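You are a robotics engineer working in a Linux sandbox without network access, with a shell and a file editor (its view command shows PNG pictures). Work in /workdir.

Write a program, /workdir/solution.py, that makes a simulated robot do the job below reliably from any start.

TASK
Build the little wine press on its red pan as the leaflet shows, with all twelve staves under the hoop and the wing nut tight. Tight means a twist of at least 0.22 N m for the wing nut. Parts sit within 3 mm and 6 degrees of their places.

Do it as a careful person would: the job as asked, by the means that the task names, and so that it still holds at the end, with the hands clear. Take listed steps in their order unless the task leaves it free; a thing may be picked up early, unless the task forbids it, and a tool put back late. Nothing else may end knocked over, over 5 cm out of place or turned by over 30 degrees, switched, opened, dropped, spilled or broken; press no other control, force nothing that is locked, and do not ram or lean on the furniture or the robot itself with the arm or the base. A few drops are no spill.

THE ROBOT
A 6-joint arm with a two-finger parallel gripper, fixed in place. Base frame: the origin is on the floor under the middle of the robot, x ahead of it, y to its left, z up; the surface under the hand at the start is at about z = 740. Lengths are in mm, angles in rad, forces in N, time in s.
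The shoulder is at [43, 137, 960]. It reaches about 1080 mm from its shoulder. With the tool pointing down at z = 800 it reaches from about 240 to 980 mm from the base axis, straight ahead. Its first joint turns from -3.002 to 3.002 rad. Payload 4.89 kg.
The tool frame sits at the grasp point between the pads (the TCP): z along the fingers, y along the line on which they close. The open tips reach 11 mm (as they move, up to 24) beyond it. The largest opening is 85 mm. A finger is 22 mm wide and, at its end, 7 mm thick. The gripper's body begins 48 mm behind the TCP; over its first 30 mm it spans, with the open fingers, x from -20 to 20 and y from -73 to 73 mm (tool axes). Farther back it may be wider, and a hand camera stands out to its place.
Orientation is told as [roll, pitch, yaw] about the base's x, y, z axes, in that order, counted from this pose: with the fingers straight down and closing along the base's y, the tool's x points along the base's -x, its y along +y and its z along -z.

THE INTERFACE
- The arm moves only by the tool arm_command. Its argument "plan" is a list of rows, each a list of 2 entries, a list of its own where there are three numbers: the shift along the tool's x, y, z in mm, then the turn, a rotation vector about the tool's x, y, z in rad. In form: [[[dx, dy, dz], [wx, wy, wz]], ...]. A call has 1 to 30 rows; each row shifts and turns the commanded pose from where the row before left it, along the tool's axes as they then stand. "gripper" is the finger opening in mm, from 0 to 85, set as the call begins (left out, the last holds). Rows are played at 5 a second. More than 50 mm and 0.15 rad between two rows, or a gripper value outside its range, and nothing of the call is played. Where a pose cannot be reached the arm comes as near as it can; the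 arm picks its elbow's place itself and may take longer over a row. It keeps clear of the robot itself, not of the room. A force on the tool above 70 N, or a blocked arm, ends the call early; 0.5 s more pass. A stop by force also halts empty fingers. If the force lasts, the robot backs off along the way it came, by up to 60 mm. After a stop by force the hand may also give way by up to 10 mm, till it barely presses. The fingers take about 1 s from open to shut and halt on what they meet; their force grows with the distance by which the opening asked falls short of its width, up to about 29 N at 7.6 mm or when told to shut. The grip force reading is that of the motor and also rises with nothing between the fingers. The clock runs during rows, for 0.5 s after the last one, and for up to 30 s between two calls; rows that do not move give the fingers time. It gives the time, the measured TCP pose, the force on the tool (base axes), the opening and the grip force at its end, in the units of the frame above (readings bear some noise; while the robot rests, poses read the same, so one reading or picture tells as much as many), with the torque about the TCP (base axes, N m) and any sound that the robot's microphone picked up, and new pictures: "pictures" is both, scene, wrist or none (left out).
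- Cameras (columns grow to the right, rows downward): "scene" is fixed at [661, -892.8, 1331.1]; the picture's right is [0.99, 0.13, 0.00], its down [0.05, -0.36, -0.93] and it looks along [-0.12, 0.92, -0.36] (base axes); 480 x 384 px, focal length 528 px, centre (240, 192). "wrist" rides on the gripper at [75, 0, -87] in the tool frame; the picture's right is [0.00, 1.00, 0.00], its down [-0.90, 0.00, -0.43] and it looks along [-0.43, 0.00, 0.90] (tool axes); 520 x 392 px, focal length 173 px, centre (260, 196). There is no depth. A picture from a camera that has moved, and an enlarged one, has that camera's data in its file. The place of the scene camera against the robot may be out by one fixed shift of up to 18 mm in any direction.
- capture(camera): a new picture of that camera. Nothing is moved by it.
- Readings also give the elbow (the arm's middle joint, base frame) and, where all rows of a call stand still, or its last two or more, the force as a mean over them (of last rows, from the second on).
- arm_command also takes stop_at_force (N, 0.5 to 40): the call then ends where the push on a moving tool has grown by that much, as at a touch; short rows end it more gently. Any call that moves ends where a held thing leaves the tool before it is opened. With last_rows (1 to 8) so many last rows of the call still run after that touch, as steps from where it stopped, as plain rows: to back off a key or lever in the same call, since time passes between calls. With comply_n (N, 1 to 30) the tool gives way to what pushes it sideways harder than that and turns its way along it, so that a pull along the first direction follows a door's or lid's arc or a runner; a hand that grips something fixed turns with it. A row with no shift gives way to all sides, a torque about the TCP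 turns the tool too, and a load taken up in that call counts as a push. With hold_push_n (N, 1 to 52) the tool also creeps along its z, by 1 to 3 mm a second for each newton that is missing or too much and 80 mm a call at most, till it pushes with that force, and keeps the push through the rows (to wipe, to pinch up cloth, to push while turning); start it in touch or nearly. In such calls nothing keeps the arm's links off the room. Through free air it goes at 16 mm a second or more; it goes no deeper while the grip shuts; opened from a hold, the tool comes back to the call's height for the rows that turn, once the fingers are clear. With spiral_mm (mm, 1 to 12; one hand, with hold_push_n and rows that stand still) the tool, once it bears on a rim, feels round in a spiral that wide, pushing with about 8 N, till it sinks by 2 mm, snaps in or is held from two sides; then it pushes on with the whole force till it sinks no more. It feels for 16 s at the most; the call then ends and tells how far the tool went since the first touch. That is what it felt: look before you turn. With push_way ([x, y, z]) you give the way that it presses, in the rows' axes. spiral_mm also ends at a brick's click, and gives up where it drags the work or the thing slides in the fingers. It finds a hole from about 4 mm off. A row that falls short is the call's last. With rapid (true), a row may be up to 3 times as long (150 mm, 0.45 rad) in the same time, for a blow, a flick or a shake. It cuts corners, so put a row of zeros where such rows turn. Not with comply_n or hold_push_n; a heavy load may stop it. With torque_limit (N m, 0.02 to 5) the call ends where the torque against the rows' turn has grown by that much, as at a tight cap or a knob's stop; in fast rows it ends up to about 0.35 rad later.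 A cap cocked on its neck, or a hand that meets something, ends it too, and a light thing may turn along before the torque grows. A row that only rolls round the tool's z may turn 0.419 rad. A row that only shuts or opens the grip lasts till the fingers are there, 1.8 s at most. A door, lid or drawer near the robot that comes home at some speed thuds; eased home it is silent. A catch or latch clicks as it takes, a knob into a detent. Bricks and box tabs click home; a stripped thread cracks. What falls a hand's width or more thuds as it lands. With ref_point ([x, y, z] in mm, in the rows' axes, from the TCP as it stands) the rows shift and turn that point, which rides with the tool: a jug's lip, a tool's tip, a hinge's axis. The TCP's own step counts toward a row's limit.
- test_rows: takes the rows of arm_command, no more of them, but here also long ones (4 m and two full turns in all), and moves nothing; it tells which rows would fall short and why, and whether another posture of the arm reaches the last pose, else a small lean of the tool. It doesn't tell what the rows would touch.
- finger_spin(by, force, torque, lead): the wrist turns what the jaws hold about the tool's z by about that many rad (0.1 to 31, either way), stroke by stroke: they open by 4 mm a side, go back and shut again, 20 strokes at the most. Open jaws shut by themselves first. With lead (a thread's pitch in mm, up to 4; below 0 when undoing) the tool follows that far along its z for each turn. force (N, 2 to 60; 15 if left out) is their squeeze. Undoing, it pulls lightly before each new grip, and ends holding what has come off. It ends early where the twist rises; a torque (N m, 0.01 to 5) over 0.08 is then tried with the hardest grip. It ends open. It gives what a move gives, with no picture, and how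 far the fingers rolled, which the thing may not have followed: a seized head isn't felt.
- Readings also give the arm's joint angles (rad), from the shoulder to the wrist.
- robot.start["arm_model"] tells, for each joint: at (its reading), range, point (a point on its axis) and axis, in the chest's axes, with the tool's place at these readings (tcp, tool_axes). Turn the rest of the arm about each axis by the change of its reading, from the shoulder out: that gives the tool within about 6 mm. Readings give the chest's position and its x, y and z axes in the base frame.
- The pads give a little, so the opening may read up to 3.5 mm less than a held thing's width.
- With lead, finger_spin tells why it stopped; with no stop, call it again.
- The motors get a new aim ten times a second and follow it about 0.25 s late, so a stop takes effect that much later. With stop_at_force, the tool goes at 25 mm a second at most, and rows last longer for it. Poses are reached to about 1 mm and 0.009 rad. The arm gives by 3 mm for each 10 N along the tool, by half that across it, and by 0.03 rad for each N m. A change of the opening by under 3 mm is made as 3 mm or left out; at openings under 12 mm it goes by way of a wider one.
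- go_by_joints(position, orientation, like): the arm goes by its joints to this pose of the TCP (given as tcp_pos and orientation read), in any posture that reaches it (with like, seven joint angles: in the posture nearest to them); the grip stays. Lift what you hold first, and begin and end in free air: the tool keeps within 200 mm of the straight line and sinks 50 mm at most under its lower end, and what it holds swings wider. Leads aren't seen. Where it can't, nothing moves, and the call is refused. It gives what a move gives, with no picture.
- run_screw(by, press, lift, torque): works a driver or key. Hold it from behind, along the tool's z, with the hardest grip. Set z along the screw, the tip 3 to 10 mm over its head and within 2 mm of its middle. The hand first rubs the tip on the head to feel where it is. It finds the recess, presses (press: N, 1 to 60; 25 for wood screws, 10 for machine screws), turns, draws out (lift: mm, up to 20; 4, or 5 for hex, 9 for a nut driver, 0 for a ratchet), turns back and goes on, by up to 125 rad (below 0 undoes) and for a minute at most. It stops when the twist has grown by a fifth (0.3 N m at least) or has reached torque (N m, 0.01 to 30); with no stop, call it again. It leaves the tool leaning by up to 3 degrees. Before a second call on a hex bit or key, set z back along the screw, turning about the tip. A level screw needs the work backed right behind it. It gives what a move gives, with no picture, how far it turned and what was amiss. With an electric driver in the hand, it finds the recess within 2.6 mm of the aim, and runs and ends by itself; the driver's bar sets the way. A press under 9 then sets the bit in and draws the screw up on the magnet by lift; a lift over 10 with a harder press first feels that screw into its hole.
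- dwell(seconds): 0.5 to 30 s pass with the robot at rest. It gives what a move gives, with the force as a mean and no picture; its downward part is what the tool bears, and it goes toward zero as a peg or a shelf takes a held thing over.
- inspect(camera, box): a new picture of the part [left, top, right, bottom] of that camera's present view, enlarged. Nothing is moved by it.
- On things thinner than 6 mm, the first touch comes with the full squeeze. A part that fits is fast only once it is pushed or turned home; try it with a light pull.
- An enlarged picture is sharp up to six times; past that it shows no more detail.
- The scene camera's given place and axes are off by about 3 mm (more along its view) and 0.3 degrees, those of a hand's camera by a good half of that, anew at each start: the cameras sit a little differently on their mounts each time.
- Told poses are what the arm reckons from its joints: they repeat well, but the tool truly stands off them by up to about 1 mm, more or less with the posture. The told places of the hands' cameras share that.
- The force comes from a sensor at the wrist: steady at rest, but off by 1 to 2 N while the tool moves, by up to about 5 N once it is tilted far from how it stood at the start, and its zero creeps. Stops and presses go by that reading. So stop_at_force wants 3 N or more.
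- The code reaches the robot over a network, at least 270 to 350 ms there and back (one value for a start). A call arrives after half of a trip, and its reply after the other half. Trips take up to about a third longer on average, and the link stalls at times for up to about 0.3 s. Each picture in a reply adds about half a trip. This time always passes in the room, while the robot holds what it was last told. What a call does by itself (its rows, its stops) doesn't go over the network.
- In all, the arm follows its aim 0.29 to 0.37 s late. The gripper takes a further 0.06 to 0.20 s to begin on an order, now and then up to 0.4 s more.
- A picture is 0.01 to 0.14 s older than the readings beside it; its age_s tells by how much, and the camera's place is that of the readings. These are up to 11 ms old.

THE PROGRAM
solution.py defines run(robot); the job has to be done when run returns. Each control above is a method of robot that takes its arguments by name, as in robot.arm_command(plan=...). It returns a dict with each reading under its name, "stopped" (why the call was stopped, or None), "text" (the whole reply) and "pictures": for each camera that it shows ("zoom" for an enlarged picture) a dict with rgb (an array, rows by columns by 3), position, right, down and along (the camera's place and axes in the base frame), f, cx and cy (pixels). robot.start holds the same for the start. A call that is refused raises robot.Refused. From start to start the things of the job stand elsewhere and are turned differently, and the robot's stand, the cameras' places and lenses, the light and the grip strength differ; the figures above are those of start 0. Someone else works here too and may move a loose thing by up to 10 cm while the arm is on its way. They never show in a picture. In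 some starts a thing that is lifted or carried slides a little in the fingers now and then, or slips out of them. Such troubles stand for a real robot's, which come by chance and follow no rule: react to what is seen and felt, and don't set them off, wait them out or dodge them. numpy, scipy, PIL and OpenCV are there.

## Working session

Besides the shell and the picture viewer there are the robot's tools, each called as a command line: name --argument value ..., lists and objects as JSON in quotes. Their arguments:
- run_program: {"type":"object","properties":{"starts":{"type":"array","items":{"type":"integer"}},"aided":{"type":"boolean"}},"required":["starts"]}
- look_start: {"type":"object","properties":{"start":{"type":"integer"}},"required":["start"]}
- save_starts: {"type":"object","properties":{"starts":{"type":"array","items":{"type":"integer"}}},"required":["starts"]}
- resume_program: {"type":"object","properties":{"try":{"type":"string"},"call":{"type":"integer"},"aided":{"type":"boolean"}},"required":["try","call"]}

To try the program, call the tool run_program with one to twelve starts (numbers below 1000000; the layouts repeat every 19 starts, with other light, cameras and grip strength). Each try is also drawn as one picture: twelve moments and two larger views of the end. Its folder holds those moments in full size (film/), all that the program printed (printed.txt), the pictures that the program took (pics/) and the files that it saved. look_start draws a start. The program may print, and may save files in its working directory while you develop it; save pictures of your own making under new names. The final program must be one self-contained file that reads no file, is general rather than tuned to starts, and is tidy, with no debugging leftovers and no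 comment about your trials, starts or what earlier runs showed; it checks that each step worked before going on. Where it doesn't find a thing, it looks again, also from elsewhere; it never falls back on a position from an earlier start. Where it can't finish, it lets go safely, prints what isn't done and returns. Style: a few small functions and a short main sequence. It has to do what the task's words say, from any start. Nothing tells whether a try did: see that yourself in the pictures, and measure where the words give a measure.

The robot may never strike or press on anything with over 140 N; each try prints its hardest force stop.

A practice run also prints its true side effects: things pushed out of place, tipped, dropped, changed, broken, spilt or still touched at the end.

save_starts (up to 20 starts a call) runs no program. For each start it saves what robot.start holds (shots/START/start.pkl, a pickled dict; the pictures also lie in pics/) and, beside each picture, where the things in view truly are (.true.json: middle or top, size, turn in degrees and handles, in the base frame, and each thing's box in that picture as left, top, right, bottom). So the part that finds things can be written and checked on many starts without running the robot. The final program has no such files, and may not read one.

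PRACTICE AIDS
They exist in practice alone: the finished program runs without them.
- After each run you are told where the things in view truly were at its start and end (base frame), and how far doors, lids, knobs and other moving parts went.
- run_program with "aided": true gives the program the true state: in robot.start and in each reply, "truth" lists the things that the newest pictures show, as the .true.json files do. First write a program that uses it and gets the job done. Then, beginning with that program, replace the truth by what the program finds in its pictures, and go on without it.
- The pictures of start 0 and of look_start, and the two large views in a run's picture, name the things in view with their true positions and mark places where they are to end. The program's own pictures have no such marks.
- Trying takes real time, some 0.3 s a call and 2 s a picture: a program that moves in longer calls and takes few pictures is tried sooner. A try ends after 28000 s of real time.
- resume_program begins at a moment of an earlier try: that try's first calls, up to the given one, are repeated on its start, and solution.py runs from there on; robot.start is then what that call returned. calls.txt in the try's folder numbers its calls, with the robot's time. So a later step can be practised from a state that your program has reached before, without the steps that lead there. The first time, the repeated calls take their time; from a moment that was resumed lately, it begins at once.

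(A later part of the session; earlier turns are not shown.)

View /workdir/runs/040_start160/film.png

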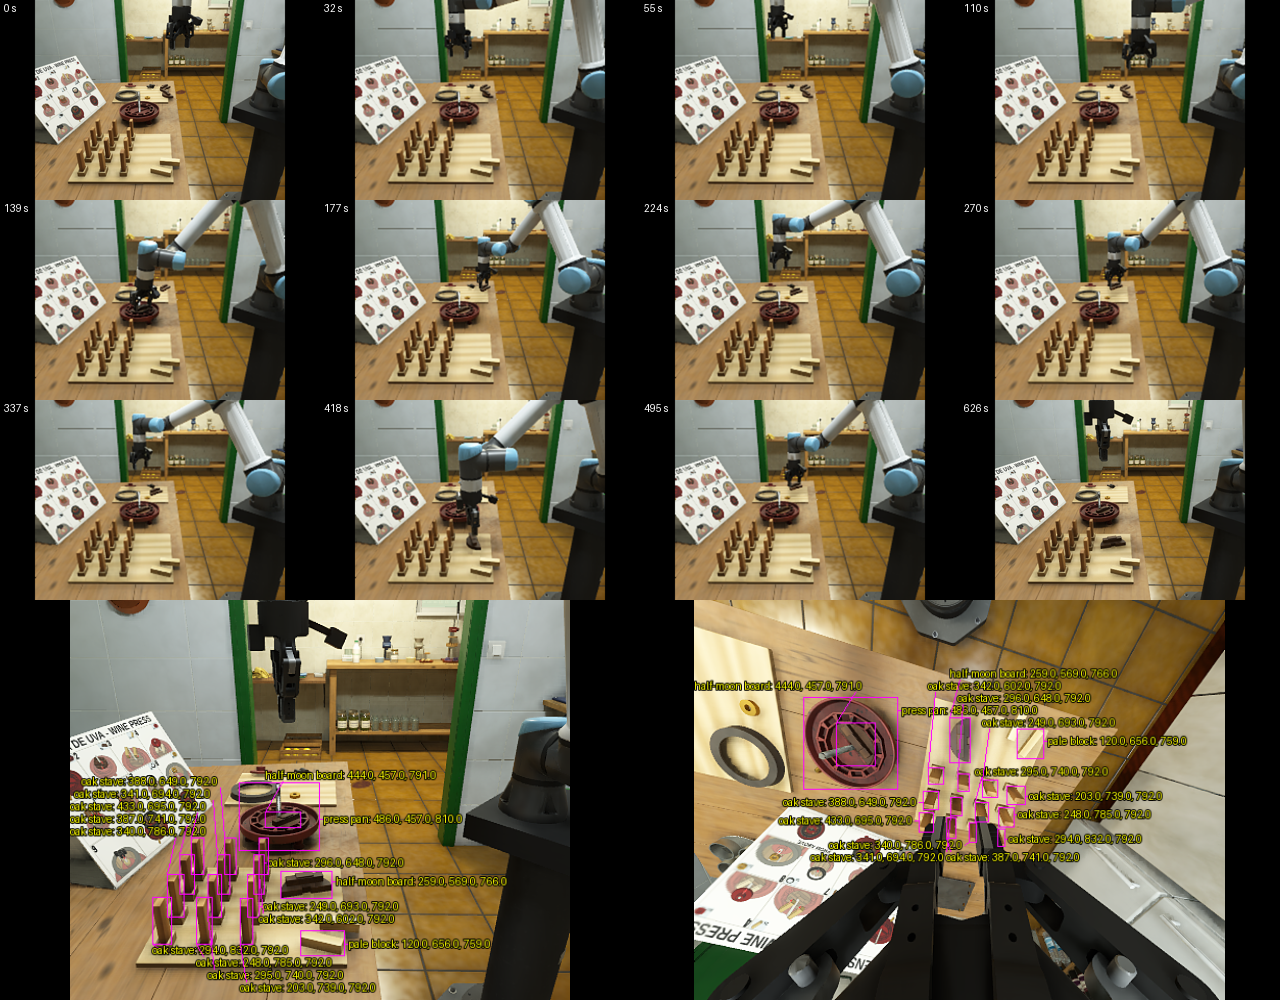

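```bash
cd /workdir && cat src/i_work.py
```

```text
# ---------------------------------------------------------------- handling parts

def say(arm, *items):  #D
    note("%4.0f" % arm.reply["time"], *(np.round(i, 2).tolist() if isinstance(i, (float, np.ndarray, np.floating)) else i for i in items))  #D
def offset(A, B):  #D
    return np.r_[(inv(A) @ B)[:3, 3], np.degrees(turn_of(inv(A) @ B))].round(1).tolist()  #D
SLID = (0.3, 0.3, 3, 0.005, 0.005, 0.005)
SWUNG = (3, 1.5, 4, 0.08, 0.12, 0.02)
SEATED = (2, 2, 0.7, 0.01, 0.01, 0.1)
THREADED = (0.5, 0.5, 2, 0.005, 0.005, 0.3)
NUT_START, NUT_SEAT, PITCH, TWIST = 120.5, 110.0, 1.9, 0.42


class Worker:
    """Finds, takes and sets down parts."""

    def __init__(self, arm, bench):
        self.arm, self.bench = arm, bench
        self.surveys, self.stale = [], True
        self.load = self.held = self.width = None

    def travel(self, goal, **options):
        """Goes over everything on the way to the goal. A part is carried no higher than it has to be."""
        arm, relief = self.arm, Relief(self.bench, self.load)
        body = hand_points(round(arm.gap), round(options.get("gripper", arm.gap)))
        if self.load:
            body = np.vstack([body, apply(self.held, self.load.kind.shape.points)])
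        path = [arm.aim] + arm.reach.between(arm.aim, goal)
        needs, floor = [], self.bench.table + (46 if self.load else 65)
        for T in path:
            points = np.vstack([apply(T, body), link_points(arm.reach, T)])
            room = min(relief.room(points, 25) - 20, points[:, 2].min() - floor)
            needs.append(T[2, 3] - (room if self.load else min(0, room)))
        needs = ndimage.maximum_filter1d(needs, 3)
        heights = np.minimum(np.maximum.accumulate(needs), np.maximum.accumulate(needs[::-1])[::-1])
        path = [arm.reach.tool_pose(np.r_[T[:2, 3], z], T[:3, 2], arm.reach.roll(T)) for T, z in zip(path, heights)]
        if not arm.follow(path + [goal], **options):
            raise Mishap(f"the arm did not get there ({arm.stopped})")

    def rise(self):
        arm = self.arm
        arm.line(arm.reach.tool_pose(np.r_[arm.aim[:2, 3], TABLE + HIGH], arm.aim[:3, 2], arm.reach.roll(arm.aim)), 40)

    def sweep(self):
        """Pictures of the table on both sides of the pan, each time from other places."""
        arm, pan, count, views = self.arm, self.bench.pan, len(self.surveys), []
        radius, azimuth = norm((pan[:3, 3] - arm.reach.shoulder)[:2]), azimuth_of(arm, pan)
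        self.rise()
        for k in range(-4 - (count > 0), 5 + (count > 0)):
            outward = (60, 220)[(k + count) % 2] - 50 * (count // 2 % 3)
            arm.follow(arm.reach.between(arm.aim, around(arm, radius + outward, azimuth + 0.2 * k)))
            views.append(arm.look(window=AHEAD))
        return views

    def take_stock(self):
        """Looks the table over and notes what is on it."""
        bench, views = self.bench, self.sweep()
        share = share_of(PAN, bench.pan, views, [(thing.kind.shape, thing.T) for thing in bench.built])
        say(self.arm, "stock", share)  #D
        if share < 0.35:
            bench.move_pan(find_pan(self.arm))
        ring = apply(bench.pan, at_height(circle(135, 60), 0))
        bench.wood = np.median([c for v in views for c in v.colours(v.project(ring)[0][None])[0][v.shows(ring)]], 0)
        bench.find_boards(views)
        bench.find_parts(views)
        self.surveys.append(views)
        self.stale = False

    def look_at(self, middle, radius, side, roll=0.0):
        """A picture of what lies round a point, with the TCP set off from it by `side` (tool axes)."""
        reach = self.arm.reach
        T = reach.tool_pose(middle - side[2] * UP, -UP, roll)
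        for share in (1, 0.75, 0.5, 0.25, 0):
            goal = reach.tool_pose(middle + T[:3, :3] @ (np.array(side) * (share, share, 1)), T[:3, 2], roll)
            if reach.allows(goal) and angle(goal[:3, 2], T[:3, 2]) < 0.3:
                break
        self.travel(goal, gripper=OPEN)
        return self.arm.look(spread_round(middle, radius))

    def examine(self, thing, roll, views=()):
        """Looks at a part from aside and brings its pose up to date. Gives the picture, or None if it is not there."""
        if angle(self.arm.reach.leaning(thing.middle + 60 * UP, -UP), -UP) > 0.78:
            return None
        view = self.look_at(thing.middle, thing.kind.shape.radius + 15, (-80, 40, -150), roll)
        T, share = self.bench.locate(thing, [*views, view], 6)
        say(self.arm, "seen", thing.kind.name, share, offset(thing.T, T))  #D
        if share < 0.6:
            return None
        thing.T = T
        return view

    def find_again(self, thing):
        """Looks from all round for a part near where it last was. Gives a close picture of it."""
        bench, middle = self.bench, np.r_[thing.middle[:2], self.bench.table]
        views = [self.look_at(middle, 190, (-20, 220 * side, -300), side * roll)
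                 for side in (1, -1) for roll in (-1.2, -0.4, 0.4, 1.2)]
        say(self.arm, "ring")  #D
        bench.mirages.append(thing.middle)
        for thing.T, roll in zip(bench.likely_poses(thing, views, middle), (0.0, 1.5, -1.5)):
            view = self.examine(thing, roll, views)
            if view:
                return view
        bench.loose.remove(thing)
        self.stale = True
        raise Mishap("it is not near where it was")

    def spare_places(self, thing, relief):
        """Lists of places where a part can be set aside: upright, or so that it can be stood up next, or anyhow."""
        def places(rests):
            return [[moved(T, (x, y, 0)) for T in resting(kind.shape, rest, z, np.radians(range(0, 360, 30)))]
                    for rest in rests for x, y, z in spots]

        reach, bench, kind, spots = self.arm.reach, self.bench, thing.kind, list(Relief(self.bench).free_spots())
        upright, lying = places(kind.rests[:1] + kind.tips), places(kind.rests[1:])
        if kind is STAVE:
            taken = [(other.middle, 150 if other.cramped and other is not thing else 20) for other in bench.loose]
            upright.insert(0, [T for T in bench.sockets if all(norm(T[:3, 3] - at) > room for at, room in taken)])
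        yield from upright
        for group in lying:
            if choose(reach, relief, thing, group):
                yield [T for T in group if any(choose(reach, relief, Thing(kind, T), goals) for goals in upright)]
        yield from lying

    def plan_for(self, thing, goals, without=()):
        """A plan that brings the part to one of the goals if it stands upright, or else to a spare place."""
        reach, relief = self.arm.reach, Relief(self.bench, thing, *without)
        upright = max(T[2, 2] for T in both([thing.T], thing.kind.twins)) > 0.8
        spares = (choose(reach, relief, thing, places, final=False) for places in self.spare_places(thing, relief))
        return upright and choose(reach, relief, thing, goals) or next(filter(None, spares), None)

    def approach(self, thing, plan, views):
        """Brings the open fingers over the part and looks at it once more. False if it lies otherwise than planned."""
        arm, thing.T = self.arm, plan.start
        say(arm, "plan", plan.final, plan.cost, "width", plan.grip.width, "tilts", [round(np.degrees(angle(T[:3, 2], -UP))) for T in (plan.tool, plan.goal @ plan.grip.tool)])  #D
        self.travel(moved(plan.tool, -45 * way_in(plan.tool)), gripper=plan.gap)
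        views.append(arm.look(thing.points))
        T, share = self.bench.locate(thing, views, 3)
        say(arm, "last", share, offset(plan.start, T))  #D
        if share < 0.55:
            raise Mishap("it is no longer there")
        thing.T = T
        return angle(T[2, :3], plan.start[2, :3]) < 0.05 and norm((T - plan.start)[:3, 3]) < 3

    def pick(self, thing, goals):
        """Takes the part. Gives the plan for it."""
        plan = self.plan_for(thing, goals)
        views = [self.examine(thing, self.arm.reach.roll(plan.tool) if plan else 0.0) or self.find_again(thing)]
        for last in (False, False, True):
            plan = self.plan_for(thing, goals)
            thing.cramped = not plan
            if not plan:
                raise Mishap("the fingers find no room round it")
            try:
                if self.approach(thing, plan, views) or last:
                    self.grasp(thing, plan.grip)
                    return plan
            except Mishap:
                thing.failed.append(plan.tool)
                raise

    def grasp(self, thing, grip):
        arm, tool = self.arm, thing.T @ grip.tool
        arm.line(moved(tool, -30 * way_in(tool)))
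        arm.line(tool, 8, stop_at_force=8)
        if norm((arm.at - tool)[:3, 3]) > 3:
            say(arm, "touched", offset(tool, arm.at))  #D
            raise Mishap("the fingers met something")
        arm.jaws(0)
        self.load, self.width = thing, grip.width
        self.held = pose((inv(arm.at) @ tool)[:3, 3] * [1, 0, 1]) @ inv(grip.tool)
        say(arm, "grip", arm.gap, offset(tool, arm.at))  #D
        if not (self.holds() and arm.line(moved(tool, 25 * UP), 10, stop_at_force=14)):
            self.let_go()
            raise Mishap("it does not come away in the fingers")

    def holds(self):
        return self.load is not None and -6 < self.arm.gap - self.width < 2.5

    def line_up(self, goal):
        """The tool's pose that brings the held part to the goal, by what one picture shows of both."""
        arm, bench, shape = self.arm, self.bench, self.load.kind.shape
        guides = [(PAN, bench.pan)] + [(SOCKET, T) for T in bench.sockets]
        guide, T = min(guides, key=lambda item: norm((item[1] - goal)[:2, 3]))
        guided = guide is PAN and bench.on_pan(goal[:3, 3]) or norm((T - goal)[:3, 3]) < 1
        view = arm.look(np.vstack([apply(arm.at @ self.held, shape.points), *[apply(T, guide.points)] * int(guided)]))
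        frame = arm.at.copy()
        frame[:3, 0], frame[:3, 2] = np.cross(frame[:3, 1], way_in(frame)), way_in(frame)
        slid = fit(shape, arm.at @ self.held, [view], bench.bodies(self.load), SLID, 5, 60, frame)
        swung = fit(shape, slid[0], [view], bench.bodies(self.load), SWUNG, 12, 60, frame)
        part, share = swung if swung[1] > slid[1] + 0.15 else slid
        say(arm, "held", slid[1], swung[1], "gap", arm.gap, offset(np.eye(4), inv(arm.at) @ part @ inv(self.held)))  #D
        if share < 0.4 or not self.holds():
            raise Mishap("it does not sit in the fingers as it should")
        self.held = inv(arm.at) @ part
        if guided:
            seen, share = fit(guide, T, [view], [(t.kind.shape, t.T) for t in bench.built] + [(shape, part)], NEARLY, 3)
            say(arm, "guide", share, offset(T, seen))  #D
            if share < 0.45:
                self.stale = True
                raise Mishap("its place has moved")
            goal = seen @ inv(T) @ goal
        return goal @ inv(self.held)

    def lower(self, goal):
        """Lowers the held part till it bears at the goal; where it lands on a rim, it feels its way in.

        The picture tells least of where the part is along the line of sight, so the last tries are set off that way.
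        """
        arm, bench = self.arm, self.bench
        lowest = apply(goal, self.load.kind.shape.points)[:, 2].min()
        height = bench.table + (SPINDLE_TOP + 8 if bench.on_pan(goal[:3, 3]) else 45) - lowest
        for nudge in (0, 0, 3.5, -3.5):
            self.travel(moved(goal @ inv(self.held), height * UP))
            tool = moved(self.line_up(goal), nudge * unit(np.cross(arm.at[:3, 1], UP)))
            arm.line(moved(tool, height * UP))
            arm.line(moved(tool, -5 * UP), 5, stop_at_force=6)
            say(arm, "down", (arm.at - tool)[:3, 3], arm.reply["ft_force"], bool(arm.stopped))  #D
            for feel in ({}, {"spiral_mm": 3}):
                if (arm.at - tool)[2, 3] > 5:
                    arm.send([arm.aim] * 12, hold_push_n=8, push_way=(-arm.aim[2, :3]).tolist(), **feel)
                    arm.aim = arm.at
                    say(arm, "spiral" if feel else "push", (arm.at - tool)[:3, 3], arm.reply["ft_force"], str(arm.stopped)[:50])  #D
            if (arm.at - tool)[2, 3] < 5:
                return
        raise Mishap("it does not go into its place")

    def let_go(self):
        arm = self.arm
        self.load.T, self.load = arm.at @ self.held, None
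        arm.jaws(max(arm.gap, self.width) + SLACK + 1.5)
        arm.line(moved(arm.aim, -45 * way_in(arm.aim)), 10)

    def free_hand(self):
        """Sets down on a free spot, as it hangs, what the hand still holds after a mishap."""
        arm = self.arm
        if self.load:
            arm.send([arm.aim] * 3)
            if arm.gap > 4:
                points = apply(arm.at @ self.held, self.load.kind.shape.points)
                spot = next(Relief(self.bench, self.load).free_spots())
                tool = moved(arm.at, spot - [*points[:, :2].mean(0), points[:, 2].min()])
                self.travel(arm.reach.tool_pose(tool[:3, 3] + 40 * UP, tool[:3, 2], arm.reach.roll(arm.at)))
                arm.line(moved(arm.aim, -60 * UP), 5, stop_at_force=6)
            self.let_go()

    def is_placed(self, thing, goal):
        """Whether a picture shows the part at the goal."""
        shape, view = thing.kind.shape, self.arm.look(thing.points)
        guess = moved(goal, (*(thing.T - goal)[:2, 3], 0))
        thing.T, share = fit(shape, guess, [view], self.bench.bodies(thing), SEATED, 3)
        miss = inv(goal) @ thing.T
        say(self.arm, "lies", share, offset(goal, thing.T))  #D
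        askew = norm(turn_of(miss)) > 0.08 and thing.kind in (MOON, BLOCK, STAVE)
        return share > 0.55 and norm(miss[:3, 3]) < 2.3 and not askew

    def next_part(self, kind):
        """The loose part of this kind that has room and is nearest to the pan, or else a place to look for one."""
        bench = self.bench
        if not any(thing.kind is kind for thing in bench.loose):
            bench.loose.append(Thing(kind, [bench.pan, *bench.boards][len(self.surveys) % (1 + len(bench.boards))]))
        found = [thing for thing in bench.loose if thing.kind is kind]
        return min(found, key=lambda thing: (thing.cramped, norm(thing.middle - bench.pan[:3, 3])))

    def bring(self, thing, goals):
        """Takes the part to one of the goals, or first to a spare place. True once it is at a goal."""
        plan = self.pick(thing, goals)
        self.lower(plan.goal)
        self.let_go()
        return plan.final and self.is_placed(thing, plan.goal)

    def drag(self, thing, tool, shift):
        """Presses on a part with the shut fingertips and draws it aside."""
        arm = self.arm
        say(arm, "drag", shift, np.degrees(angle(tool[:3, 2], -UP)))  #D
        self.travel(moved(tool, 30 * UP), gripper=0.0)
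        arm.line(moved(tool, -6 * UP), 5, stop_at_force=4)
        arm.line(moved(arm.aim, shift), 4, hold_push_n=5, push_way=(-arm.aim[2, :3]).tolist())
        arm.line(moved(arm.aim, 45 * UP), 10)
        thing.T = moved(thing.T, shift)

    def make_room(self, thing, goals):
        """Sets aside a neighbour that keeps the fingers from the part, or else draws the part out into the open."""
        others = sorted(self.bench.loose, key=lambda other: norm(other.middle - thing.middle))
        for count in range(1, 5):
            if self.plan_for(thing, goals, others[:count]):
                return count > 1 and self.bring(others[count - 1], [])
        way = choose_drag(self.arm.reach, self.bench, thing)
        return way and self.drag(thing, *way)

    def install(self, kind, places):
        """Brings a part of this kind to one of these places on the pan."""
        bench, thing, mishaps, surveys = self.bench, None, 0, len(self.surveys)
        for _ in range(16):
            if len(self.surveys) > surveys + 5:
                break
            try:
                self.free_hand()
                if self.stale:
                    self.take_stock()
                thing = thing if thing in bench.loose and not thing.cramped else self.next_part(kind)
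                if thing.cramped:
                    self.make_room(thing, both([bench.pan], places))
                if self.bring(thing, both([bench.pan], places)):
                    bench.loose.remove(thing)
                    return bench.built.append(thing)
            except Mishap as mishap:
                print(f"{kind.name}: {mishap}; trying again")
                say(self.arm, "MISHAP", str(mishap))  #D
                dump_state(self)  #D
                mishaps += 1
                self.stale |= mishaps % 4 == 0
        raise Stuck(f"the {kind.name} could not be put in its place")

    def turn_nut(self, nut):
        """Takes the wing nut by its hub, turns it on by up to half a turn and lets go. Gives the twist that it took."""
        arm, roll = self.arm, self.arm.reach.roll
        tool = min(both(both([nut.T], NUT.twins), [HUB_GRIP.tool]), key=lambda T: abs(roll(T) + 1.2))
        if not arm.follow(arm.reach.between(arm.aim, tool), gripper=68.0):
            raise Stuck("the fingers met something beside the wing nut")
        zero = arm.reply["moment"][2]
        arm.jaws(0)
        start, turns = arm.aim, np.linspace(0, min(np.pi, 2.2 - roll(tool)), 30)[1:]
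        helix = [start @ flat(0, 0, PITCH * turn / (2 * np.pi), turn) for turn in turns]
        bears = not arm.follow(helix, torque_limit=0.25)
        say(arm, "turn", roll(tool), roll(arm.at), arm.reply["moment"][2] - zero, arm.reply["ft_force"], arm.gap, bears)  #D
        for _ in range(24 * bears):
            if arm.reply["moment"][2] - zero < TWIST and roll(arm.aim) < 2.85:
                arm.send([arm.aim @ flat(0, 0, 0, 0.05)] * 3)
                say(arm, "more", roll(arm.at), arm.reply["moment"][2] - zero, arm.gap)  #D
        twist, nut.T = arm.reply["moment"][2] - zero, nut.T @ flat(0, 0, 0, roll(tool) - roll(arm.at))
        arm.jaws(68)
        return twist

    def tighten(self):
        """Screws the wing nut down till it is tight on the washer."""
        arm, bench, nut = self.arm, self.bench, self.bench.built[-1]
        self.travel(arm.reach.tool_pose(nut.middle + 60 * UP, -UP, arm.reach.roll(arm.aim)), gripper=68.0)
        for _ in range(24):
            twist = self.turn_nut(nut)
            guess = flat(*bench.pan[:2, 3], nut.T[2, 3] - PITCH / 2, yaw_of(nut.T))
            view = arm.look(nut.points)
            T, share = surest(fit(NUT.shape, guess @ flat(0, 0, 0, lag), [view], bench.bodies(nut), THREADED, 5, 40)
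                              for lag in (0, 0.3, 0.6))
            say(arm, "nut", share, offset(bench.pan, T), offset(guess, T)[-1])  #D
            nut.T = flat(*T[:3, 3], yaw_of(T)) if share > 0.4 else guess
            if twist >= TWIST:
                if nut.T[2, 3] - bench.table > NUT_SEAT + 3.5:
                    raise Stuck("the wing nut binds before it is down")
                return print(f"The wing nut is tight, at {twist:.2f} N m.")
        raise Stuck("the wing nut does not become tight")


# ---------------------------------------------------------------- the job

STEPS = ([(MOON, [flat(0, 0, FLOOR, yaw)]) for yaw in (0, np.pi)]
         + [(BLOCK, [flat(x, 0, FLOOR + 36.8)]) for x in (-27.2, 27.2)]
         + [(PLATE, [flat(0, 0, FLOOR + 45.8)])]
         + [(STAVE, [turn @ flat(POCKET_RADIUS, 0, FLOOR + 42.5)]) for turn in spins(12)]
         + [(HOOP, [flat(0, 0, 106)]), (WASHER, [flat(0, 0, 106)])]
         + [(NUT, both([flat(0, 0, NUT_START)], spins(12)[:6]))])


def run(robot):
    arm, worker = Arm(robot), None
    to_do = [kind.name for kind, _ in STEPS] + ["tightening the wing nut"]
    try:
        worker = Worker(arm, Bench(find_pan(arm)))
        for kind, places in STEPS:
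            save_state(worker)  #D
            worker.install(kind, places)
            to_do.pop(0)
        worker.tighten()
    except (Stuck, Mishap) as trouble:
        left = [name if count == 1 else f"{count} x {name}" for name, count in collections.Counter(to_do).items()]
        print(f"Stopped: {trouble}. Not done: {', '.join(left)}.")
    finally:
        for step in (worker.free_hand, worker.rise) if worker else ():
            with contextlib.suppress(Mishap):
                step()
```

```bash
cd /workdir && wc -l runs/040_start160/calls.txt && cut -c1-170 runs/040_start160/calls.txt | sed -n '30,140p'
```

```text
269 runs/040_start160/calls.txt
30 64.6 s arm_command
31 65.0 s inspect
32 67.7 s arm_command
33 68.1 s inspect
34 70.8 s arm_command
35 71.2 s inspect
36 73.9 s arm_command
37 74.2 s inspect
38 110.2 s arm_command
39 115.9 s arm_command
40 116.3 s inspect
41 119.1 s arm_command
42 119.5 s inspect
43 121.0 s arm_command
44 123.2 s arm_command
45 125.1 s arm_command
46 127.0 s arm_command
47 131.6 s arm_command
48 132.0 s inspect
49 133.4 s arm_command
50 139.0 s arm_command
51 142.3 s arm_command
52 151.5 s arm_command
53 153.2 s arm_command
54 155.2 s arm_command
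55 155.5 s inspect
56 158.2 s arm_command
57 158.6 s inspect
58 167.3 s arm_command
59 167.7 s inspect
60 171.3 s arm_command
61 171.6 s inspect
62 173.2 s arm_command
63 175.3 s arm_command
64 177.2 s arm_command
65 179.2 s arm_command
66 184.4 s arm_command
67 184.8 s inspect
68 186.2 s arm_command
69 189.1 s arm_command
70 190.8 s arm_command
71 192.8 s arm_command
72 195.8 s arm_command
73 196.2 s inspect
74 199.5 s arm_command
75 199.8 s inspect
76 201.4 s arm_command
77 203.6 s arm_command
78 205.5 s arm_command
79 207.5 s arm_command
80 212.5 s arm_command
81 212.8 s inspect
82 214.3 s arm_command
83 217.2 s arm_command
84 218.9 s arm_command
85 220.9 s arm_command
86 224.0 s arm_command
87 224.3 s inspect
88 227.6 s arm_command
89 228.0 s inspect
90 229.5 s arm_command
91 231.7 s arm_command
92 233.6 s arm_command
93 235.6 s arm_command
94 240.6 s arm_command
95 240.9 s inspect
96 242.3 s arm_command
97 245.2 s arm_command
98 247.0 s arm_command
99 249.0 s arm_command
100 251.9 s arm_command
101 252.3 s inspect
102 255.5 s arm_command
103 255.9 s inspect
104 257.5 s arm_command
105 259.6 s arm_command
106 261.6 s arm_command
107 263.5 s arm_command
108 268.5 s arm_command
109 268.9 s inspect
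110 270.3 s arm_command
111 273.2 s arm_command
112 275.1 s arm_command
113 277.1 s arm_command
114 280.1 s arm_command
115 280.5 s inspect
116 283.9 s arm_command
117 284.2 s inspect
118 285.9 s arm_command
119 288.1 s arm_command
120 290.1 s arm_command
121 292.0 s arm_command
122 297.0 s arm_command
123 297.3 s inspect
124 298.7 s arm_command
125 301.6 s arm_command
126 303.4 s arm_command
127 305.4 s arm_command
128 308.3 s arm_command
129 308.6 s inspect
130 311.9 s arm_command
131 312.3 s inspect
132 313.8 s arm_command
133 315.9 s arm_command
134 318.5 s arm_command
135 320.4 s arm_command
136 325.4 s arm_command
137 325.8 s inspect
138 327.2 s arm_command
139 330.0 s arm_command
140 331.9 s arm_command
```

```bash
cd /workdir && ls runs/040_start160/pics | head -20; ls runs/040_start160/pics | wc -l; cat dev/show.py; cat dev/x_state.py; cat dev/build.sh dev/final.sh
```

```text
000_scene.json
000_scene.png
000_wrist.json
000_wrist.png
001_zoom.json
001_zoom.png
002_zoom.json
002_zoom.png
006_zoom.json
006_zoom.png
008_zoom.json
008_zoom.png
011_zoom.json
011_zoom.png
014_zoom.json
014_zoom.png
016_zoom.json
016_zoom.png
020_zoom.json
020_zoom.png
150
exec(open('/workdir/dev/lib.py').read())
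d=glob.glob('/workdir/runs/'+sys.argv[1]+'*')[0]
mont([pic_at(d,float(t)) for t in sys.argv[4:]],int(sys.argv[2]),float(sys.argv[3]))

import pickle
KINDS = {k.name: k for k in (MOON, BLOCK, PLATE, STAVE, HOOP, WASHER, NUT)}
def save_state(w):
    arm, bench = w.arm, w.bench
    pickle.dump((bench.pan, arm.mount, bench.boards, bench.sockets, bench.wood, [(t.kind.name,t.T) for t in bench.loose], [(t.kind.name,t.T) for t in bench.built]), open('state%d.pkl'%len(bench.built),'wb'))
    say(arm, "== step", len(bench.built))
def load_state(robot, data):
    st = pickle.loads(data)
    robot.start["arm_model"] = st[7]; 
    if "wrist" not in robot.start.get("pictures", {}):
        robot.start["pictures"] = robot.capture(camera="wrist")["pictures"]
    for k, v in st[8].items(): robot.start.setdefault(k, v)
    arm = Arm(robot); arm.mount = st[1]
    bench = Bench(st[0]); bench.boards, bench.sockets, bench.wood = st[2], st[3], st[4]
    bench.loose, bench.built = ([Thing(KINDS[n], T) for n, T in l] for l in st[5:7])
    w = Worker(arm, bench); w.stale = False; w.surveys = [[]]
    return arm, bench, w
def dump_state(w):
    arm, bench = w.arm, w.bench
    pickle.dump((bench.pan, arm.mount, bench.boards, bench.sockets, bench.wood, [(t.kind.name,t.T) for t in bench.loose], [(t.kind.name,t.T) for t in bench.built]), open('state%d.pkl'%(10000+round(arm.reply["time"])),'wb'))
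import builtins
def print(*a, **k):
    if k or "trying again" not in str(a[0]): builtins.print(*a, **k)
#!/bin/sh
# usage: dev/build.sh [extra files]  -> solution.py
cd /workdir; cat src/*.py "$@" > solution.py; python3 -m py_compile solution.py && wc -l solution.py
#!/bin/sh
# the final program: the sources without their debug lines
cd /workdir; cat src/*.py | grep -v '#D$' > solution.py; python3 -m py_compile solution.py && wc -l solution.py
```

```bash
cd /workdir && cat dev/lib.py; python3 dev/show.py 040_start160 4 0.6 116.3 119.5 132.0 155.5 158.6 167.7 171.6 184.8 196.2 199.8 212.8 224.3
```

```text
import sys,glob,pickle,json,time;sys.path.insert(0,'/workdir/dev')
import viz;from mont import mont
for _f in sorted(glob.glob('/workdir/src/*.py')): exec(compile(open(_f).read(),_f,'exec'))
note=print
def overlay(shape,T,v,bl=(),im=None,col=(0,255,0)):
    if im is None: im=cv2.resize(np.uint8(np.clip(v.image[...,::-1]*1.2,0,255)),None,fx=2,fy=2,interpolation=cv2.INTER_CUBIC)
    sh=visible_edges(shape,T,v,bl)
    for p in v.project(apply(T,shape.seen_from(apply(inv(T),v.camera[:3,3]),sh)[0]))[0]: cv2.circle(im,tuple(np.int32((p*2+0.5)*8)),10,col,-1,cv2.LINE_AA,3)
    return im
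def truth(s):
    return json.load(open(f'/workdir/shots/{s%19}/pics/000_scene.true.json'))['things']
def true_pan(s):
    t=truth(s)[0];y=np.radians(t['yaw']);return flat(t['centre'][0]-15*np.sin(y),t['centre'][1]+15*np.cos(y),740,y)
class FakeRobot:
    def __init__(s,n): s.start=pickle.load(open(f'/workdir/shots/{n}/start.pkl','rb'))
_CAM=None
def pic_view(f,mount=np.eye(4),gap=85):
    "view from a saved picture; the hand's pose comes from the start picture's camera seat"
    import os
    p=viz.load(f); v=View(p,np.eye(4))
    R=np.array([[0,1,0],[-0.9032,0,-0.4292],[-0.4292,0,0.9032]]).T
    C=np.eye(4);C[:3,:3]=Rotation.from_matrix(R).as_matrix();C[:3,3]=(75,0,-86.2)
    return View(p,mount,(hand_shape(gap),v.told@inv(C)))
def survey_data(d):
    "pan, views of a survey run"
    import os
    fs=sorted(glob.glob(d+'/pics/*zoom.png'))
    pan,mount=pickle.load(open(d+'/pan.pkl','rb'))
    cal=[pic_view(f) for f in fs[-18:-12]]
    pan,sh=fit(PAN,pan,cal,spread=UPRIGHT+SEAT,reach=8,trials=60); mount=inv(cal[0].told)@cal[0].camera
    vs=[pic_view(f,mount) for f in fs[-12:]]; wide=vs.pop(6)
    return pan,vs,wide
def ortho(vs,low,high,z=750,res=1.0):
    x,y=np.arange(low[0],high[0],res),np.arange(low[1],high[1],res)
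    P=np.dstack([*np.meshgrid(x,y),np.full((len(y),len(x)),z)]); out=np.zeros(P.shape,np.float32); best=np.full(P.shape[:2],1e9)
    for v in vs:
        px=v.project(P)[0]; d=norm(P[...,:2]-v.camera[:2,3]); ok=v.covers(px)&(v.colours(px,v.open)>.5)&(d<best)
        out[ok]=v.colours(px)[ok]; best[ok]=d[ok]
    return np.ascontiguousarray(np.uint8(np.clip(out[...,::-1],0,255)))
def pics_by_time(d):
    "robot time -> file, for the enlarged pictures of a run"
    ts=[float(l.split()[1]) for l in open(d+'/calls.txt') if 'inspect' in l]
    fs=sorted(glob.glob(d+'/pics/*zoom.png'),key=lambda f:int(f.split('/')[-1].split('_')[0]))
    return dict(zip(ts[len(ts)-len(fs):],fs)) if len(fs)<=len(ts) else None
def pic_at(d,t):
    m=pics_by_time(d); return m[min(m,key=lambda k:abs(k-t))]
def offline_bench(run,n):
    d=glob.glob('/workdir/runs/'+run+'*')[0]; st=pickle.load(open(f'{d}/state{n}.pkl','rb')); s=int(d.split('start')[-1].split('_')[0])
    K={k.name:k for k in (MOON,BLOCK,PLATE,STAVE,HOOP,WASHER,NUT)}
    bench=Bench(st[0]); bench.boards,bench.sockets,bench.wood=st[2],st[3],st[4]
    bench.loose,bench.built=([Thing(K[n],T) for n,T in l] for l in st[5:7])
    arm=Arm(FakeRobot(s%19)); arm.mount=st[1]
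    return arm,bench,Worker(arm,bench)
def run_views(run,ts,arm,gap=85):
    d=glob.glob('/workdir/runs/'+run+'*')[0]; return [pic_view(pic_at(d,t),arm.mount,gap) for t in ts]
def survey_views(run,arm,first=0,n=9):
    d=glob.glob('/workdir/runs/'+run+'*')[0]; m=pics_by_time(d); fs=[m[k] for k in sorted(m) if k>first]
    return [pic_view(f,arm.mount) for f in [f for f in fs if abs(viz.load(f)['f']-arm.f*520/300)<25][:n]]
def drop_cases(run):
    "for each drop of a run: (tag, arm, bench, worker, thing, wide views, first survey)"
    d=glob.glob('/workdir/runs/'+run+'*')[0]; L=open(d+'/log.txt').read().splitlines(); m=pics_by_time(d); ts=sorted(m)
    for i,l in enumerate(L):
        if 'dropped on purpose' in l or 'slipped' in l:
            t=int(l.split()[0]); c=next((x for x in L[i:i+5] if x.endswith(' ring') or 'candidates' in x),None)
            if not c: continue
            tc=int(c.split()[0]); arm,b,w=offline_bench(run,10000+t); name=' '.join(L[i+1].split()[2:4]) if 'seen' in L[i+1] else ''
            kind=[k for k in KIT if name.startswith(k.name)][0]
            vs=[pic_view(m[x],arm.mount) for x in ts if t<x<=tc+1][1:]
            th=min((x for x in b.loose if x.kind is kind),key=lambda x:share_of(kind.shape,x.T,vs) if vs[0].covers(vs[0].project(x.middle)[0]) else 0.3+norm(x.middle-b.pan[:3,3])/1e4)
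            yield f'{run}_{t}',arm,b,w,th,vs
def view_middle(vs,z):
    P=[]
    for v in vs:
        r=v.camera[:3,:3]@np.r_[(np.array(v.image.shape[1::-1])/2-v.centre)/v.f,1]; P.append(v.camera[:3,3]+r*(z-v.camera[2,3])/r[2])
    return np.mean(P,0)
def tool_of(v):
    R=np.array([[0,1,0],[-0.9032,0,-0.4292],[-0.4292,0,0.9032]]).T
    C=np.eye(4);C[:3,:3]=Rotation.from_matrix(R).as_matrix();C[:3,3]=(75,0,-86.2)
    return v.told@inv(C)
def drop_cases(run):
    "for each drop of a run: (tag, arm, bench, worker, thing, wide views); the thing is where the hand lost it"
    d=glob.glob('/workdir/runs/'+run+'*')[0]; L=open(d+'/log.txt').read().splitlines(); m=pics_by_time(d); ts=sorted(m)
    for i,l in enumerate(L):
        if 'dropped on purpose' in l or 'slipped' in l:
            t=int(l.split()[0]); c=next((x for x in L[i:i+5] if x.endswith(' ring') or 'candidates' in x),None)
            if not c or 'seen' not in L[i+1]: continue
            tc=int(c.split()[0]); arm,b,w=offline_bench(run,10000+t); name=' '.join(L[i+1].split()[2:4])
            kind=[k for k in KIT if name.startswith(k.name)][0]
            vs=[pic_view(m[x],arm.mount) for x in ts if t<x<=tc+1]
            th=w.next_part(kind); th.T=moved(th.T,apply(tool_of(vs[0]),(80,-40,150))-th.middle)
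            yield f'{run}_{t}',arm,b,w,th,vs[1:]
```

View /workdir/tmp/a.png

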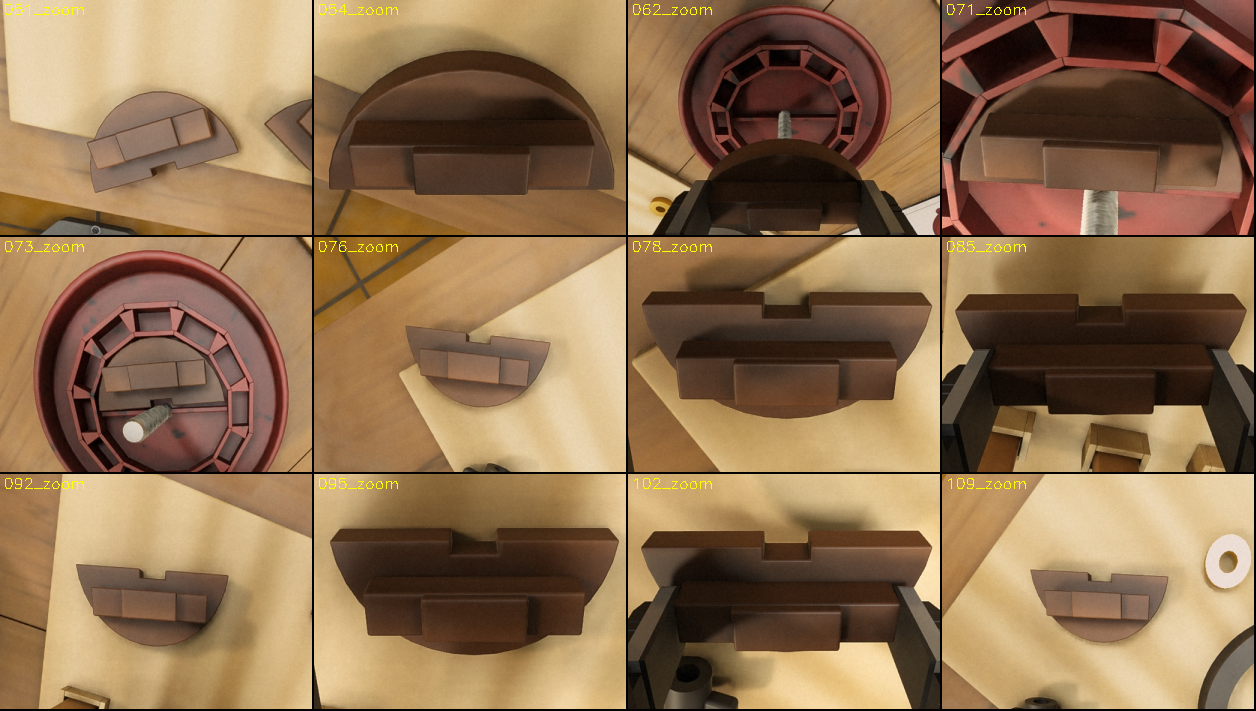

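```bash
cd /workdir && cat src/c_fit.py src/f_pan.py src/h_plan.py
```

```text
# ---------------------------------------------------------------- fitting models to pictures

class View:
    """A picture of the hand's camera, with the pose of the camera and the things that block its sight."""

    def __init__(self, picture, mount, hand=None):
        self.told = np.eye(4)
        axes = np.array([picture[k] for k in ("right", "down", "along")], float).T
        self.told[:3, :3] = Rotation.from_matrix(axes).as_matrix()
        self.told[:3, 3] = picture["position"]
        self.camera = self.told @ mount
        self.f, self.centre = picture["f"], np.array([picture["cx"], picture["cy"]]) - 0.5
        self.image = cv2.GaussianBlur(np.float32(picture["rgb"]), (0, 0), 0.8)
        self.blockers = [hand] if hand else []
        self.open = np.ones(self.image.shape[:2], np.float32)
        for solid in hand[0].solids if hand else []:
            corners = self.project(apply(hand[1], np.vstack([solid.low, solid.high])))[0]
            cv2.fillConvexPoly(self.open, cv2.convexHull(np.int32(np.clip(corners, -2e4, 2e4))), 0)

    def project(self, points):
        """Pixels and depths of points."""
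        local = (points - self.camera[:3, 3]) @ self.camera[:3, :3]
        depth = np.maximum(local[..., 2], 1.0)
        return self.centre + self.f * local[..., :2] / depth[..., None], depth

    def covers(self, pixels, border=2):
        return np.all((pixels > border) & (pixels < np.array(self.image.shape[1::-1]) - 1 - border), -1)

    def colours(self, pixels, image=None):
        x, y = np.float32(pixels[..., 0]), np.float32(pixels[..., 1])
        image = self.image if image is None else image
        return cv2.remap(image, x, y, cv2.INTER_LINEAR, borderMode=cv2.BORDER_REPLICATE)

    def shows(self, points, blockers=()):
        """Which points lie in the picture with nothing known in front of them."""
        seen, eye = self.covers(self.project(points)[0], 4), self.camera[:3, 3]
        for shape, T in [*self.blockers, *blockers]:
            way, to_middle = unit(points - eye), apply(T, shape.middle) - eye
            near = np.flatnonzero(seen & (norm(np.cross(way, to_middle)) < shape.radius + 2))
            if len(near):
                back = inv(T)
                seen[near] = ~shape.hides(apply(back, points[near]), apply(back, eye))
        return seen


def visible_edges(shape, T, view, blockers):
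    shown = shape.outline(apply(inv(T), view.camera[:3, 3]))
    return shown[view.shows(apply(T, shape.points[shown]), blockers)]


def edge_peaks(points, tangents, view, reach):
    """Looks across each model edge for picture edges: the way across, and their offsets (mm) and strengths."""
    pixels, depth = view.project(points)
    along = unit(view.project(points + tangents)[0] - pixels)
    across, scale = along[:, ::-1] * [1, -1], (view.f / depth)[:, None]
    stride, spacing = np.maximum(0.5, reach * scale / 14), np.maximum(1.2, 0.5 * scale)
    steps = np.arange(-16, 17) * stride
    line = pixels[:, None] + steps[..., None] * across[:, None]
    strips = [view.colours(line + (k * spacing * along)[:, None]) for k in (-2, -1, 0, 1, 2)]
    profile = np.mean(strips, 0)
    slope = norm(profile[:, 2:] - profile[:, :-2]) / (2 * stride)
    skew = norm(np.mean(strips[:2], 0) - np.mean(strips[3:], 0))[:, 1:-1] / (3 * spacing)
    contrast = (np.maximum(slope - skew, 0) / (norm(profile[:, 1:-1]) + 60))[:, 1:-1]
    strength = contrast ** 2 / (contrast ** 2 + 0.008 ** 2) * np.clip(1 + 0.1 * np.log(contrast / 0.06 + 1e-3), 0, 1)
    strength *= (slope[:, 1:-1] >= slope[:, 2:]) & (slope[:, 1:-1] >= slope[:, :-2])
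    best = np.argsort(-strength, 1)[:, :4]
    a, b, c = (np.take_along_axis(slope, best + k, 1) for k in range(3))
    offsets = (best - 14 + np.clip((a - c) / np.minimum(2 * (a - 2 * b + c), -1e-6), -0.5, 0.5)) * stride
    return across, offsets / scale, np.take_along_axis(strength, best, 1)


def edge_rows(shape, T, view, blockers, reach, frame):
    """How each edge moves with the frame or the camera, what lies near it, a pixel's size there, and its weight."""
    shown = visible_edges(shape, T, view, blockers)
    if len(shown) < 5:
        return None
    points, sure = shape.seen_from(apply(inv(T), view.camera[:3, 3]), shown)
    points, tangents = apply(T, points), shape.tangents[shown] @ T[:3, :3].T
    across, offsets, strengths = edge_peaks(points, tangents, view, reach)
    local = apply(inv(view.camera), points)
    push = np.c_[across, -np.sum(across * local[:, :2], 1) / local[:, 2]]
    framed = push @ view.camera[:3, :3].T @ frame[:3, :3]
    rows = np.c_[framed, np.cross(apply(inv(frame), points), framed), -push, -np.cross(local, push)]
    lengths = norm(np.cross(tangents, unit(points - view.camera[:3, 3])))
    return rows * sure, offsets * sure, strengths, local[:, 2:] / view.f, lengths * sure[:, 0]


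def best_step(rows, offsets, strengths, pixel, lengths, spread, drift, steps, width):
    """Refines the trial steps by weighted least squares. Gives the best, and the share of the edges that it matches."""
    prior, products = np.diag(1 / spread ** 2), (rows[:, :, None] * rows[:, None]).reshape(len(rows), -1)
    for slack in np.geomspace(width, 0.4, 7):
        miss = offsets - (steps @ rows.T)[..., None]
        belief = strengths * np.exp(-0.5 * (miss / np.maximum(slack, 0.6 * pixel)) ** 2)
        weight = lengths[:, None] * belief / (belief.sum(-1, keepdims=True) + 0.3)
        pull = np.sum(weight * miss, -1) @ rows - (drift + steps) @ prior
        stiffness = (weight.sum(-1) @ products).reshape(-1, *prior.shape) + prior
        steps = steps + np.linalg.solve(stiffness, pull[..., None])[..., 0]
    matched = belief.max(-1) @ lengths
    best = np.argmax(matched - np.sum(((drift + steps) / spread) ** 2, 1))
    return steps[best], matched[best] / (lengths.sum() + 3)


FREE = (30, 30, 30, 0.7, 0.7, 0.7)
UPRIGHT = (30, 30, 3, 1e-4, 1e-4, 0.7)
SETTLED = (5, 5, 5, 0.25, 0.25, 0.3)
RACKED = (3, 3, 0.5, 0.02, 0.02, 0.025)
LEVEL = (30, 30, 0.05, 1e-4, 1e-4, 0.7)
ON_GROUND = (5, 5, 0.3, 1e-4, 1e-4, 0.3)
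ONE_VIEW = (5, 5, 1, 0.03, 0.03, 0.3)
NEARLY = (1.5, 1.5, 0.5, 1e-4, 1e-4, 0.01)
FIXED = (1e-5,) * 6
SEAT = (2, 2, 3, 0.004, 0.004, 0.004)


def fit(shape, T, views, blockers=(), spread=FREE, reach=5.0, trials=24, frame=None):
    """Moves the shape onto the edges in the pictures. Gives its pose and the share of its edges that match.

    `spread` tells how far it may shift and turn, along the axes of `frame` or else about its middle; six more
    values let the camera's seat on the hand move too.
    """
    frame = pose(apply(T, shape.middle)) if frame is None else frame
    spread, drift, share = np.array(spread, float), np.zeros(len(spread)), 0.0
    levers = norm(np.cross(apply(inv(frame) @ T, shape.points)[:, None], np.eye(3))).max(0)
    scatter = np.minimum(spread, 0.4 * reach / np.resize(np.r_[1, 1, 1, levers], len(spread)))
    steps = np.random.default_rng(0).normal(size=(trials, len(spread))) * scatter * (np.arange(trials) > 0)[:, None]
    for reach in (reach, min(reach, 2.5), min(reach, 1.5)):
        found = [edges for edges in (edge_rows(shape, T, view, blockers, reach, frame) for view in views) if edges]
        if not found:
            return T, 0.0
        rows, *peaks = (np.concatenate(part) for part in zip(*found))
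        step, share = best_step(rows[:, :len(spread)], *peaks, spread, drift, steps, max(0.4, reach / 4))
        T, drift, steps = frame @ pose(step[:3], step[3:6]) @ inv(frame) @ T, drift + step, steps[:1]
        frame = frame @ pose(step[:3])
        for view in views if len(step) > 6 else ():
            view.camera = view.camera @ pose(step[6:9], step[9:])
    return T, share


def surest(fits):
    """Of several fits, the one that matches the greatest share of its edges."""
    return max(fits, key=lambda item: item[1])


def share_of(shape, T, views, blockers=()):
    """The share of the shape's edges that the pictures show at this pose."""
    return fit(shape, T, views, blockers, FIXED, 1.5, 1)[1]


def colour_of(shape, T, views, blockers=()):
    """The median colour of the shape's faces, just inside their edges."""
    found = [np.zeros((0, 3))]
    for view in views:
        shown = visible_edges(shape, T, view, blockers)
        points, first, second = (a[shown[shape.sharp[shown]]] for a in (shape.points, shape.first, shape.second))
        way = unit(apply(inv(T), view.camera[:3, 3]) - points)
        inner = np.vstack([(points - 3 * b)[(np.sum(a * way, 1) > 0.4) & (np.sum(a * b, 1) < 0.9)]
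                           for a, b in ((first, second), (second, first))])
        if len(inner):
            found.append(view.colours(view.project(apply(T, inner))[0][None])[0])
    return np.median(np.vstack(found), 0) if len(found) > 1 else np.zeros(3)


# ---------------------------------------------------------------- the pan, and the camera's seat

TABLE, HIGH = 740.0, 360.0
AHEAD = (110, 0, 410, 226)
PAN_VIEWS = ([(roll, lean, -20, 0, -175) for roll, lean in ((2.4, 0), (1.2, 0.35), (0, 0.4), (-1.2, -0.3), (-2.4, 0))]
             + [(0, 0, -60, y, -300) for y in (-230, 230)])


def around(arm, radius, azimuth, roll=0.0):
    """A pose high over the table, given round the arm's first joint and short of the mast."""
    azimuth = np.clip(azimuth, -1.7, 2.0)
    x, y = arm.reach.shoulder[:2] + radius * np.array([np.cos(azimuth), np.sin(azimuth)])
    return arm.reach.tool_pose(np.array([x, y, TABLE + HIGH]), -UP, roll)


def azimuth_of(arm, T):
    x, y = (T[:3, 3] - arm.reach.shoulder)[:2]
    return np.arctan2(y, x)


def spot_pan(arm):
    """The pan's pose, but for its twelve like turns, if it shows from where the hand is."""
    whole, below = arm.look(window=(0, 0, *arm.size)), arm.at[:2, 3]
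    poses = [flat(0, 0, TABLE, yaw) for yaw in np.radians(range(0, 30, 6))]
    found = [fit(PAN, T, [whole], spread=LEVEL, reach=12)
             for _, T in EdgeMap([whole], below - 550, below + 550, 3).search(PAN, poses, 8)]
    for T, _ in sorted(found, key=lambda item: -item[1])[:2]:
        T, share = fit(PAN, T, [arm.look(apply(T, PAN.points))], spread=UPRIGHT, reach=10, trials=80)
        note("pan?", T[:3, 3].round(), round(share, 2))  #D
        if share > 0.5:
            return T
    return None


def find_pan(arm):
    """The pan's pose: the origin under the spindle on the table, x along the rib, the spout toward -y."""
    first = azimuth_of(arm, arm.at)
    for offset in (0, 0.6, -0.6, 1.2, -1.2, 1.8, -1.8):
        if offset:
            arm.follow(arm.reach.between(arm.aim, around(arm, 600, first + offset)))
        pan = spot_pan(arm)
        if pan is None:
            continue
        radius = norm((pan[:3, 3] - arm.reach.shoulder)[:2])
        arm.follow(arm.reach.between(arm.aim, around(arm, radius, azimuth_of(arm, pan))))
        views, top = [], apply(pan, (0, 0, POCKET_TOP))
        for roll, lean, *place in PAN_VIEWS:
            way = arm.reach.tool_pose(top, -UP, roll) @ pose(turn=(0, lean, 0))
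            arm.follow(arm.reach.between(arm.aim, way @ pose(place)))
            views.append(arm.look(apply(pan, at_height(circle(128), POCKET_TOP))))
        pan, share = fit(PAN, pan, views, spread=UPRIGHT + SEAT, reach=8, trials=60)
        turns = [pan @ turn for turn in spins(12)]
        scores = [share_of(RIB_AND_SPOUT, T, views, [(PAN, T)]) for T in turns]
        note("pan", pan[:3, 3].round(2), round(share, 2), np.sort(scores)[-3:].round(2))  #D
        if share > 0.55:
            arm.mount = inv(views[0].told) @ views[0].camera
            return turns[np.argmax(scores)]
    raise Stuck("the pan was not found")


# ---------------------------------------------------------------- choosing grips

SLACK = 5.0
BALL = 70 * unit(np.array([p for p in itertools.product((-2, -1, 0, 1, 2), repeat=3)
                           if p[2] <= 0 and 2 in np.abs(p)], float))


@functools.lru_cache(None)
def hand_points(*gaps):
    """Points over the hand's surface at these openings; all but the fingertips keep some room round them."""
    points = []
    for gap in gaps:
        for x0, x1, y0, y1, z0, z1 in hand_boxes(gap):
            room, step = (0, 4) if z1 > fingertip(gap) - 10 else (3, 9)
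            axes = [np.linspace(a - room, b + room, int((b - a) / step) + 2) for a, b in ((x0, x1), (y0, y1), (z0, z1))]
            grid = np.stack(np.meshgrid(*axes), -1).reshape(-1, 3)
            points.append(grid[np.any((grid == grid.min(0)) | (grid == grid.max(0)), 1)])
    return np.vstack(points)


def link_points(reach, T):
    return (reach.links(T)[:, None] + BALL).reshape(-1, 3)


def way_in(T):
    """The direction nearest to straight down in which open jaws can go over a part."""
    return unit(T[2, 1] * T[:3, 1] - UP)


def pose_cost(reach, relief, T, gaps, bound):
    """How awkward and how cramped a pose of the hand is; infinite where it cannot be taken."""
    cost = 0.5 * angle(T[:3, 2], -UP)
    if cost > min(bound, 0.62) or not (reach.allows(T) and reach.allows(moved(T, 45 * UP))):
        return np.inf
    cost += 0.02 * reach.roll(T) ** 2 + max(0.0, -T[:2, 2] @ unit((T[:3, 3] - reach.shoulder)[:2]) - 0.4)
    points = apply(T, hand_points(*gaps))
    if cost > bound or relief.room(points, 1) < 0.7 or relief.room(link_points(reach, T), 12) < 10:
        return np.inf
    if relief.room(points - 25 * way_in(T), 1) < 0.7:
        return np.inf
    return cost + sum(price for margin, price in ((3, 0.5), (6, 0.2), (12, 0.05)) if relief.room(points, margin) < 0.7)


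class Plan:
    """A grip and the opening for it, the part's pose as the grip sees it, and the same where it goes."""

    def __init__(self, cost, grip, gap, start, goal, final):
        self.cost, self.grip, self.gap, self.start, self.goal, self.final = cost, grip, gap, start, goal, final
        self.tool = start @ grip.tool


def likeness(A, B):
    """How alike two poses of the tool are as grips, from 0 to 1."""
    return np.exp(-norm((A - B)[:3, 3]) / 30 - 2 * norm(np.cross(A[:3, 1], B[:3, 1])) - 2 * angle(A[:3, 2], B[:3, 2]))


def choose(reach, relief, thing, goals, final=True):
    """The best plan for bringing a part to one of the goals, or None."""
    def cheapest(poses, grip, gaps, bound):
        best = (np.inf, None)
        for T in poses:
            tool = T @ grip.tool
            cost = pose_cost(reach, relief, tool, gaps, min(bound, best[0]))
            cost += sum(likeness(tool, other) for other in thing.failed)
            best = min(best, (cost, T), key=lambda item: item[0])
        return best

    best, starts, ends = None, both([thing.T], thing.kind.twins), both(goals, thing.kind.twins)
    for (play, price), grip in itertools.product(((2 * SLACK, 0), (SLACK, 0.9)), thing.kind.grips):
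        bound, gap = (best.cost if best else 9.0) - grip.cost - price, min(OPEN, grip.width + play)
        first, start = cheapest(starts if bound > 0 else [], grip, (grip.width, gap), bound)
        second, goal = cheapest(ends if first < bound else [], grip, (grip.width, grip.width + SLACK), bound - first)
        if first + second < bound:
            best = Plan(grip.cost + price + first + second, grip, gap, start, goal, final)
    return best


def choose_drag(reach, bench, thing):
    """A pose of the shut fingertips on top of a part and a shift that draws it out into the open, or None."""
    def crowding(shift, margin):
        return np.mean(relief.heights(points + shift, margin) > points[:, 2].min() + 3)

    def cost(grip):
        return grip.cost + sum(pose_cost(reach, relief, T, (0,), 9.0) for T in (grip.tool, moved(grip.tool, shift)))

    relief, points = Relief(bench, thing), thing.points
    shifts = at_height(np.vstack([circle(45, 24), circle(18, 24)]), 0)
    shifts = [s for s in shifts if bench.inset(thing.middle + s) > min(10, bench.inset(thing.middle))]
    shifts = [s for s in shifts if all(crowding(s * k, 0) < crowding(0, 0) + 0.02 for k in (0.2, 0.4, 0.7, 1))]
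    if not shifts:
        return None
    shift = min(shifts, key=lambda s: crowding(s, 12) + crowding(s, 30) + crowding(s, 50))
    top = points[points[:, 2] > points[:, 2].max() - 3]
    spots = [top.mean(0) + share * (top[np.argmax(top @ shift)] - top.mean(0)) for share in (0, 0.4, 0.8)]
    ways = at_height(circle(1, 24), 0)[:12]
    best = min((grip for across in ways for grip in grips(spots, UP, across, 0, -1, LEANS)), key=cost)
    return (best.tool, shift) if cost(best) < np.inf else None
```

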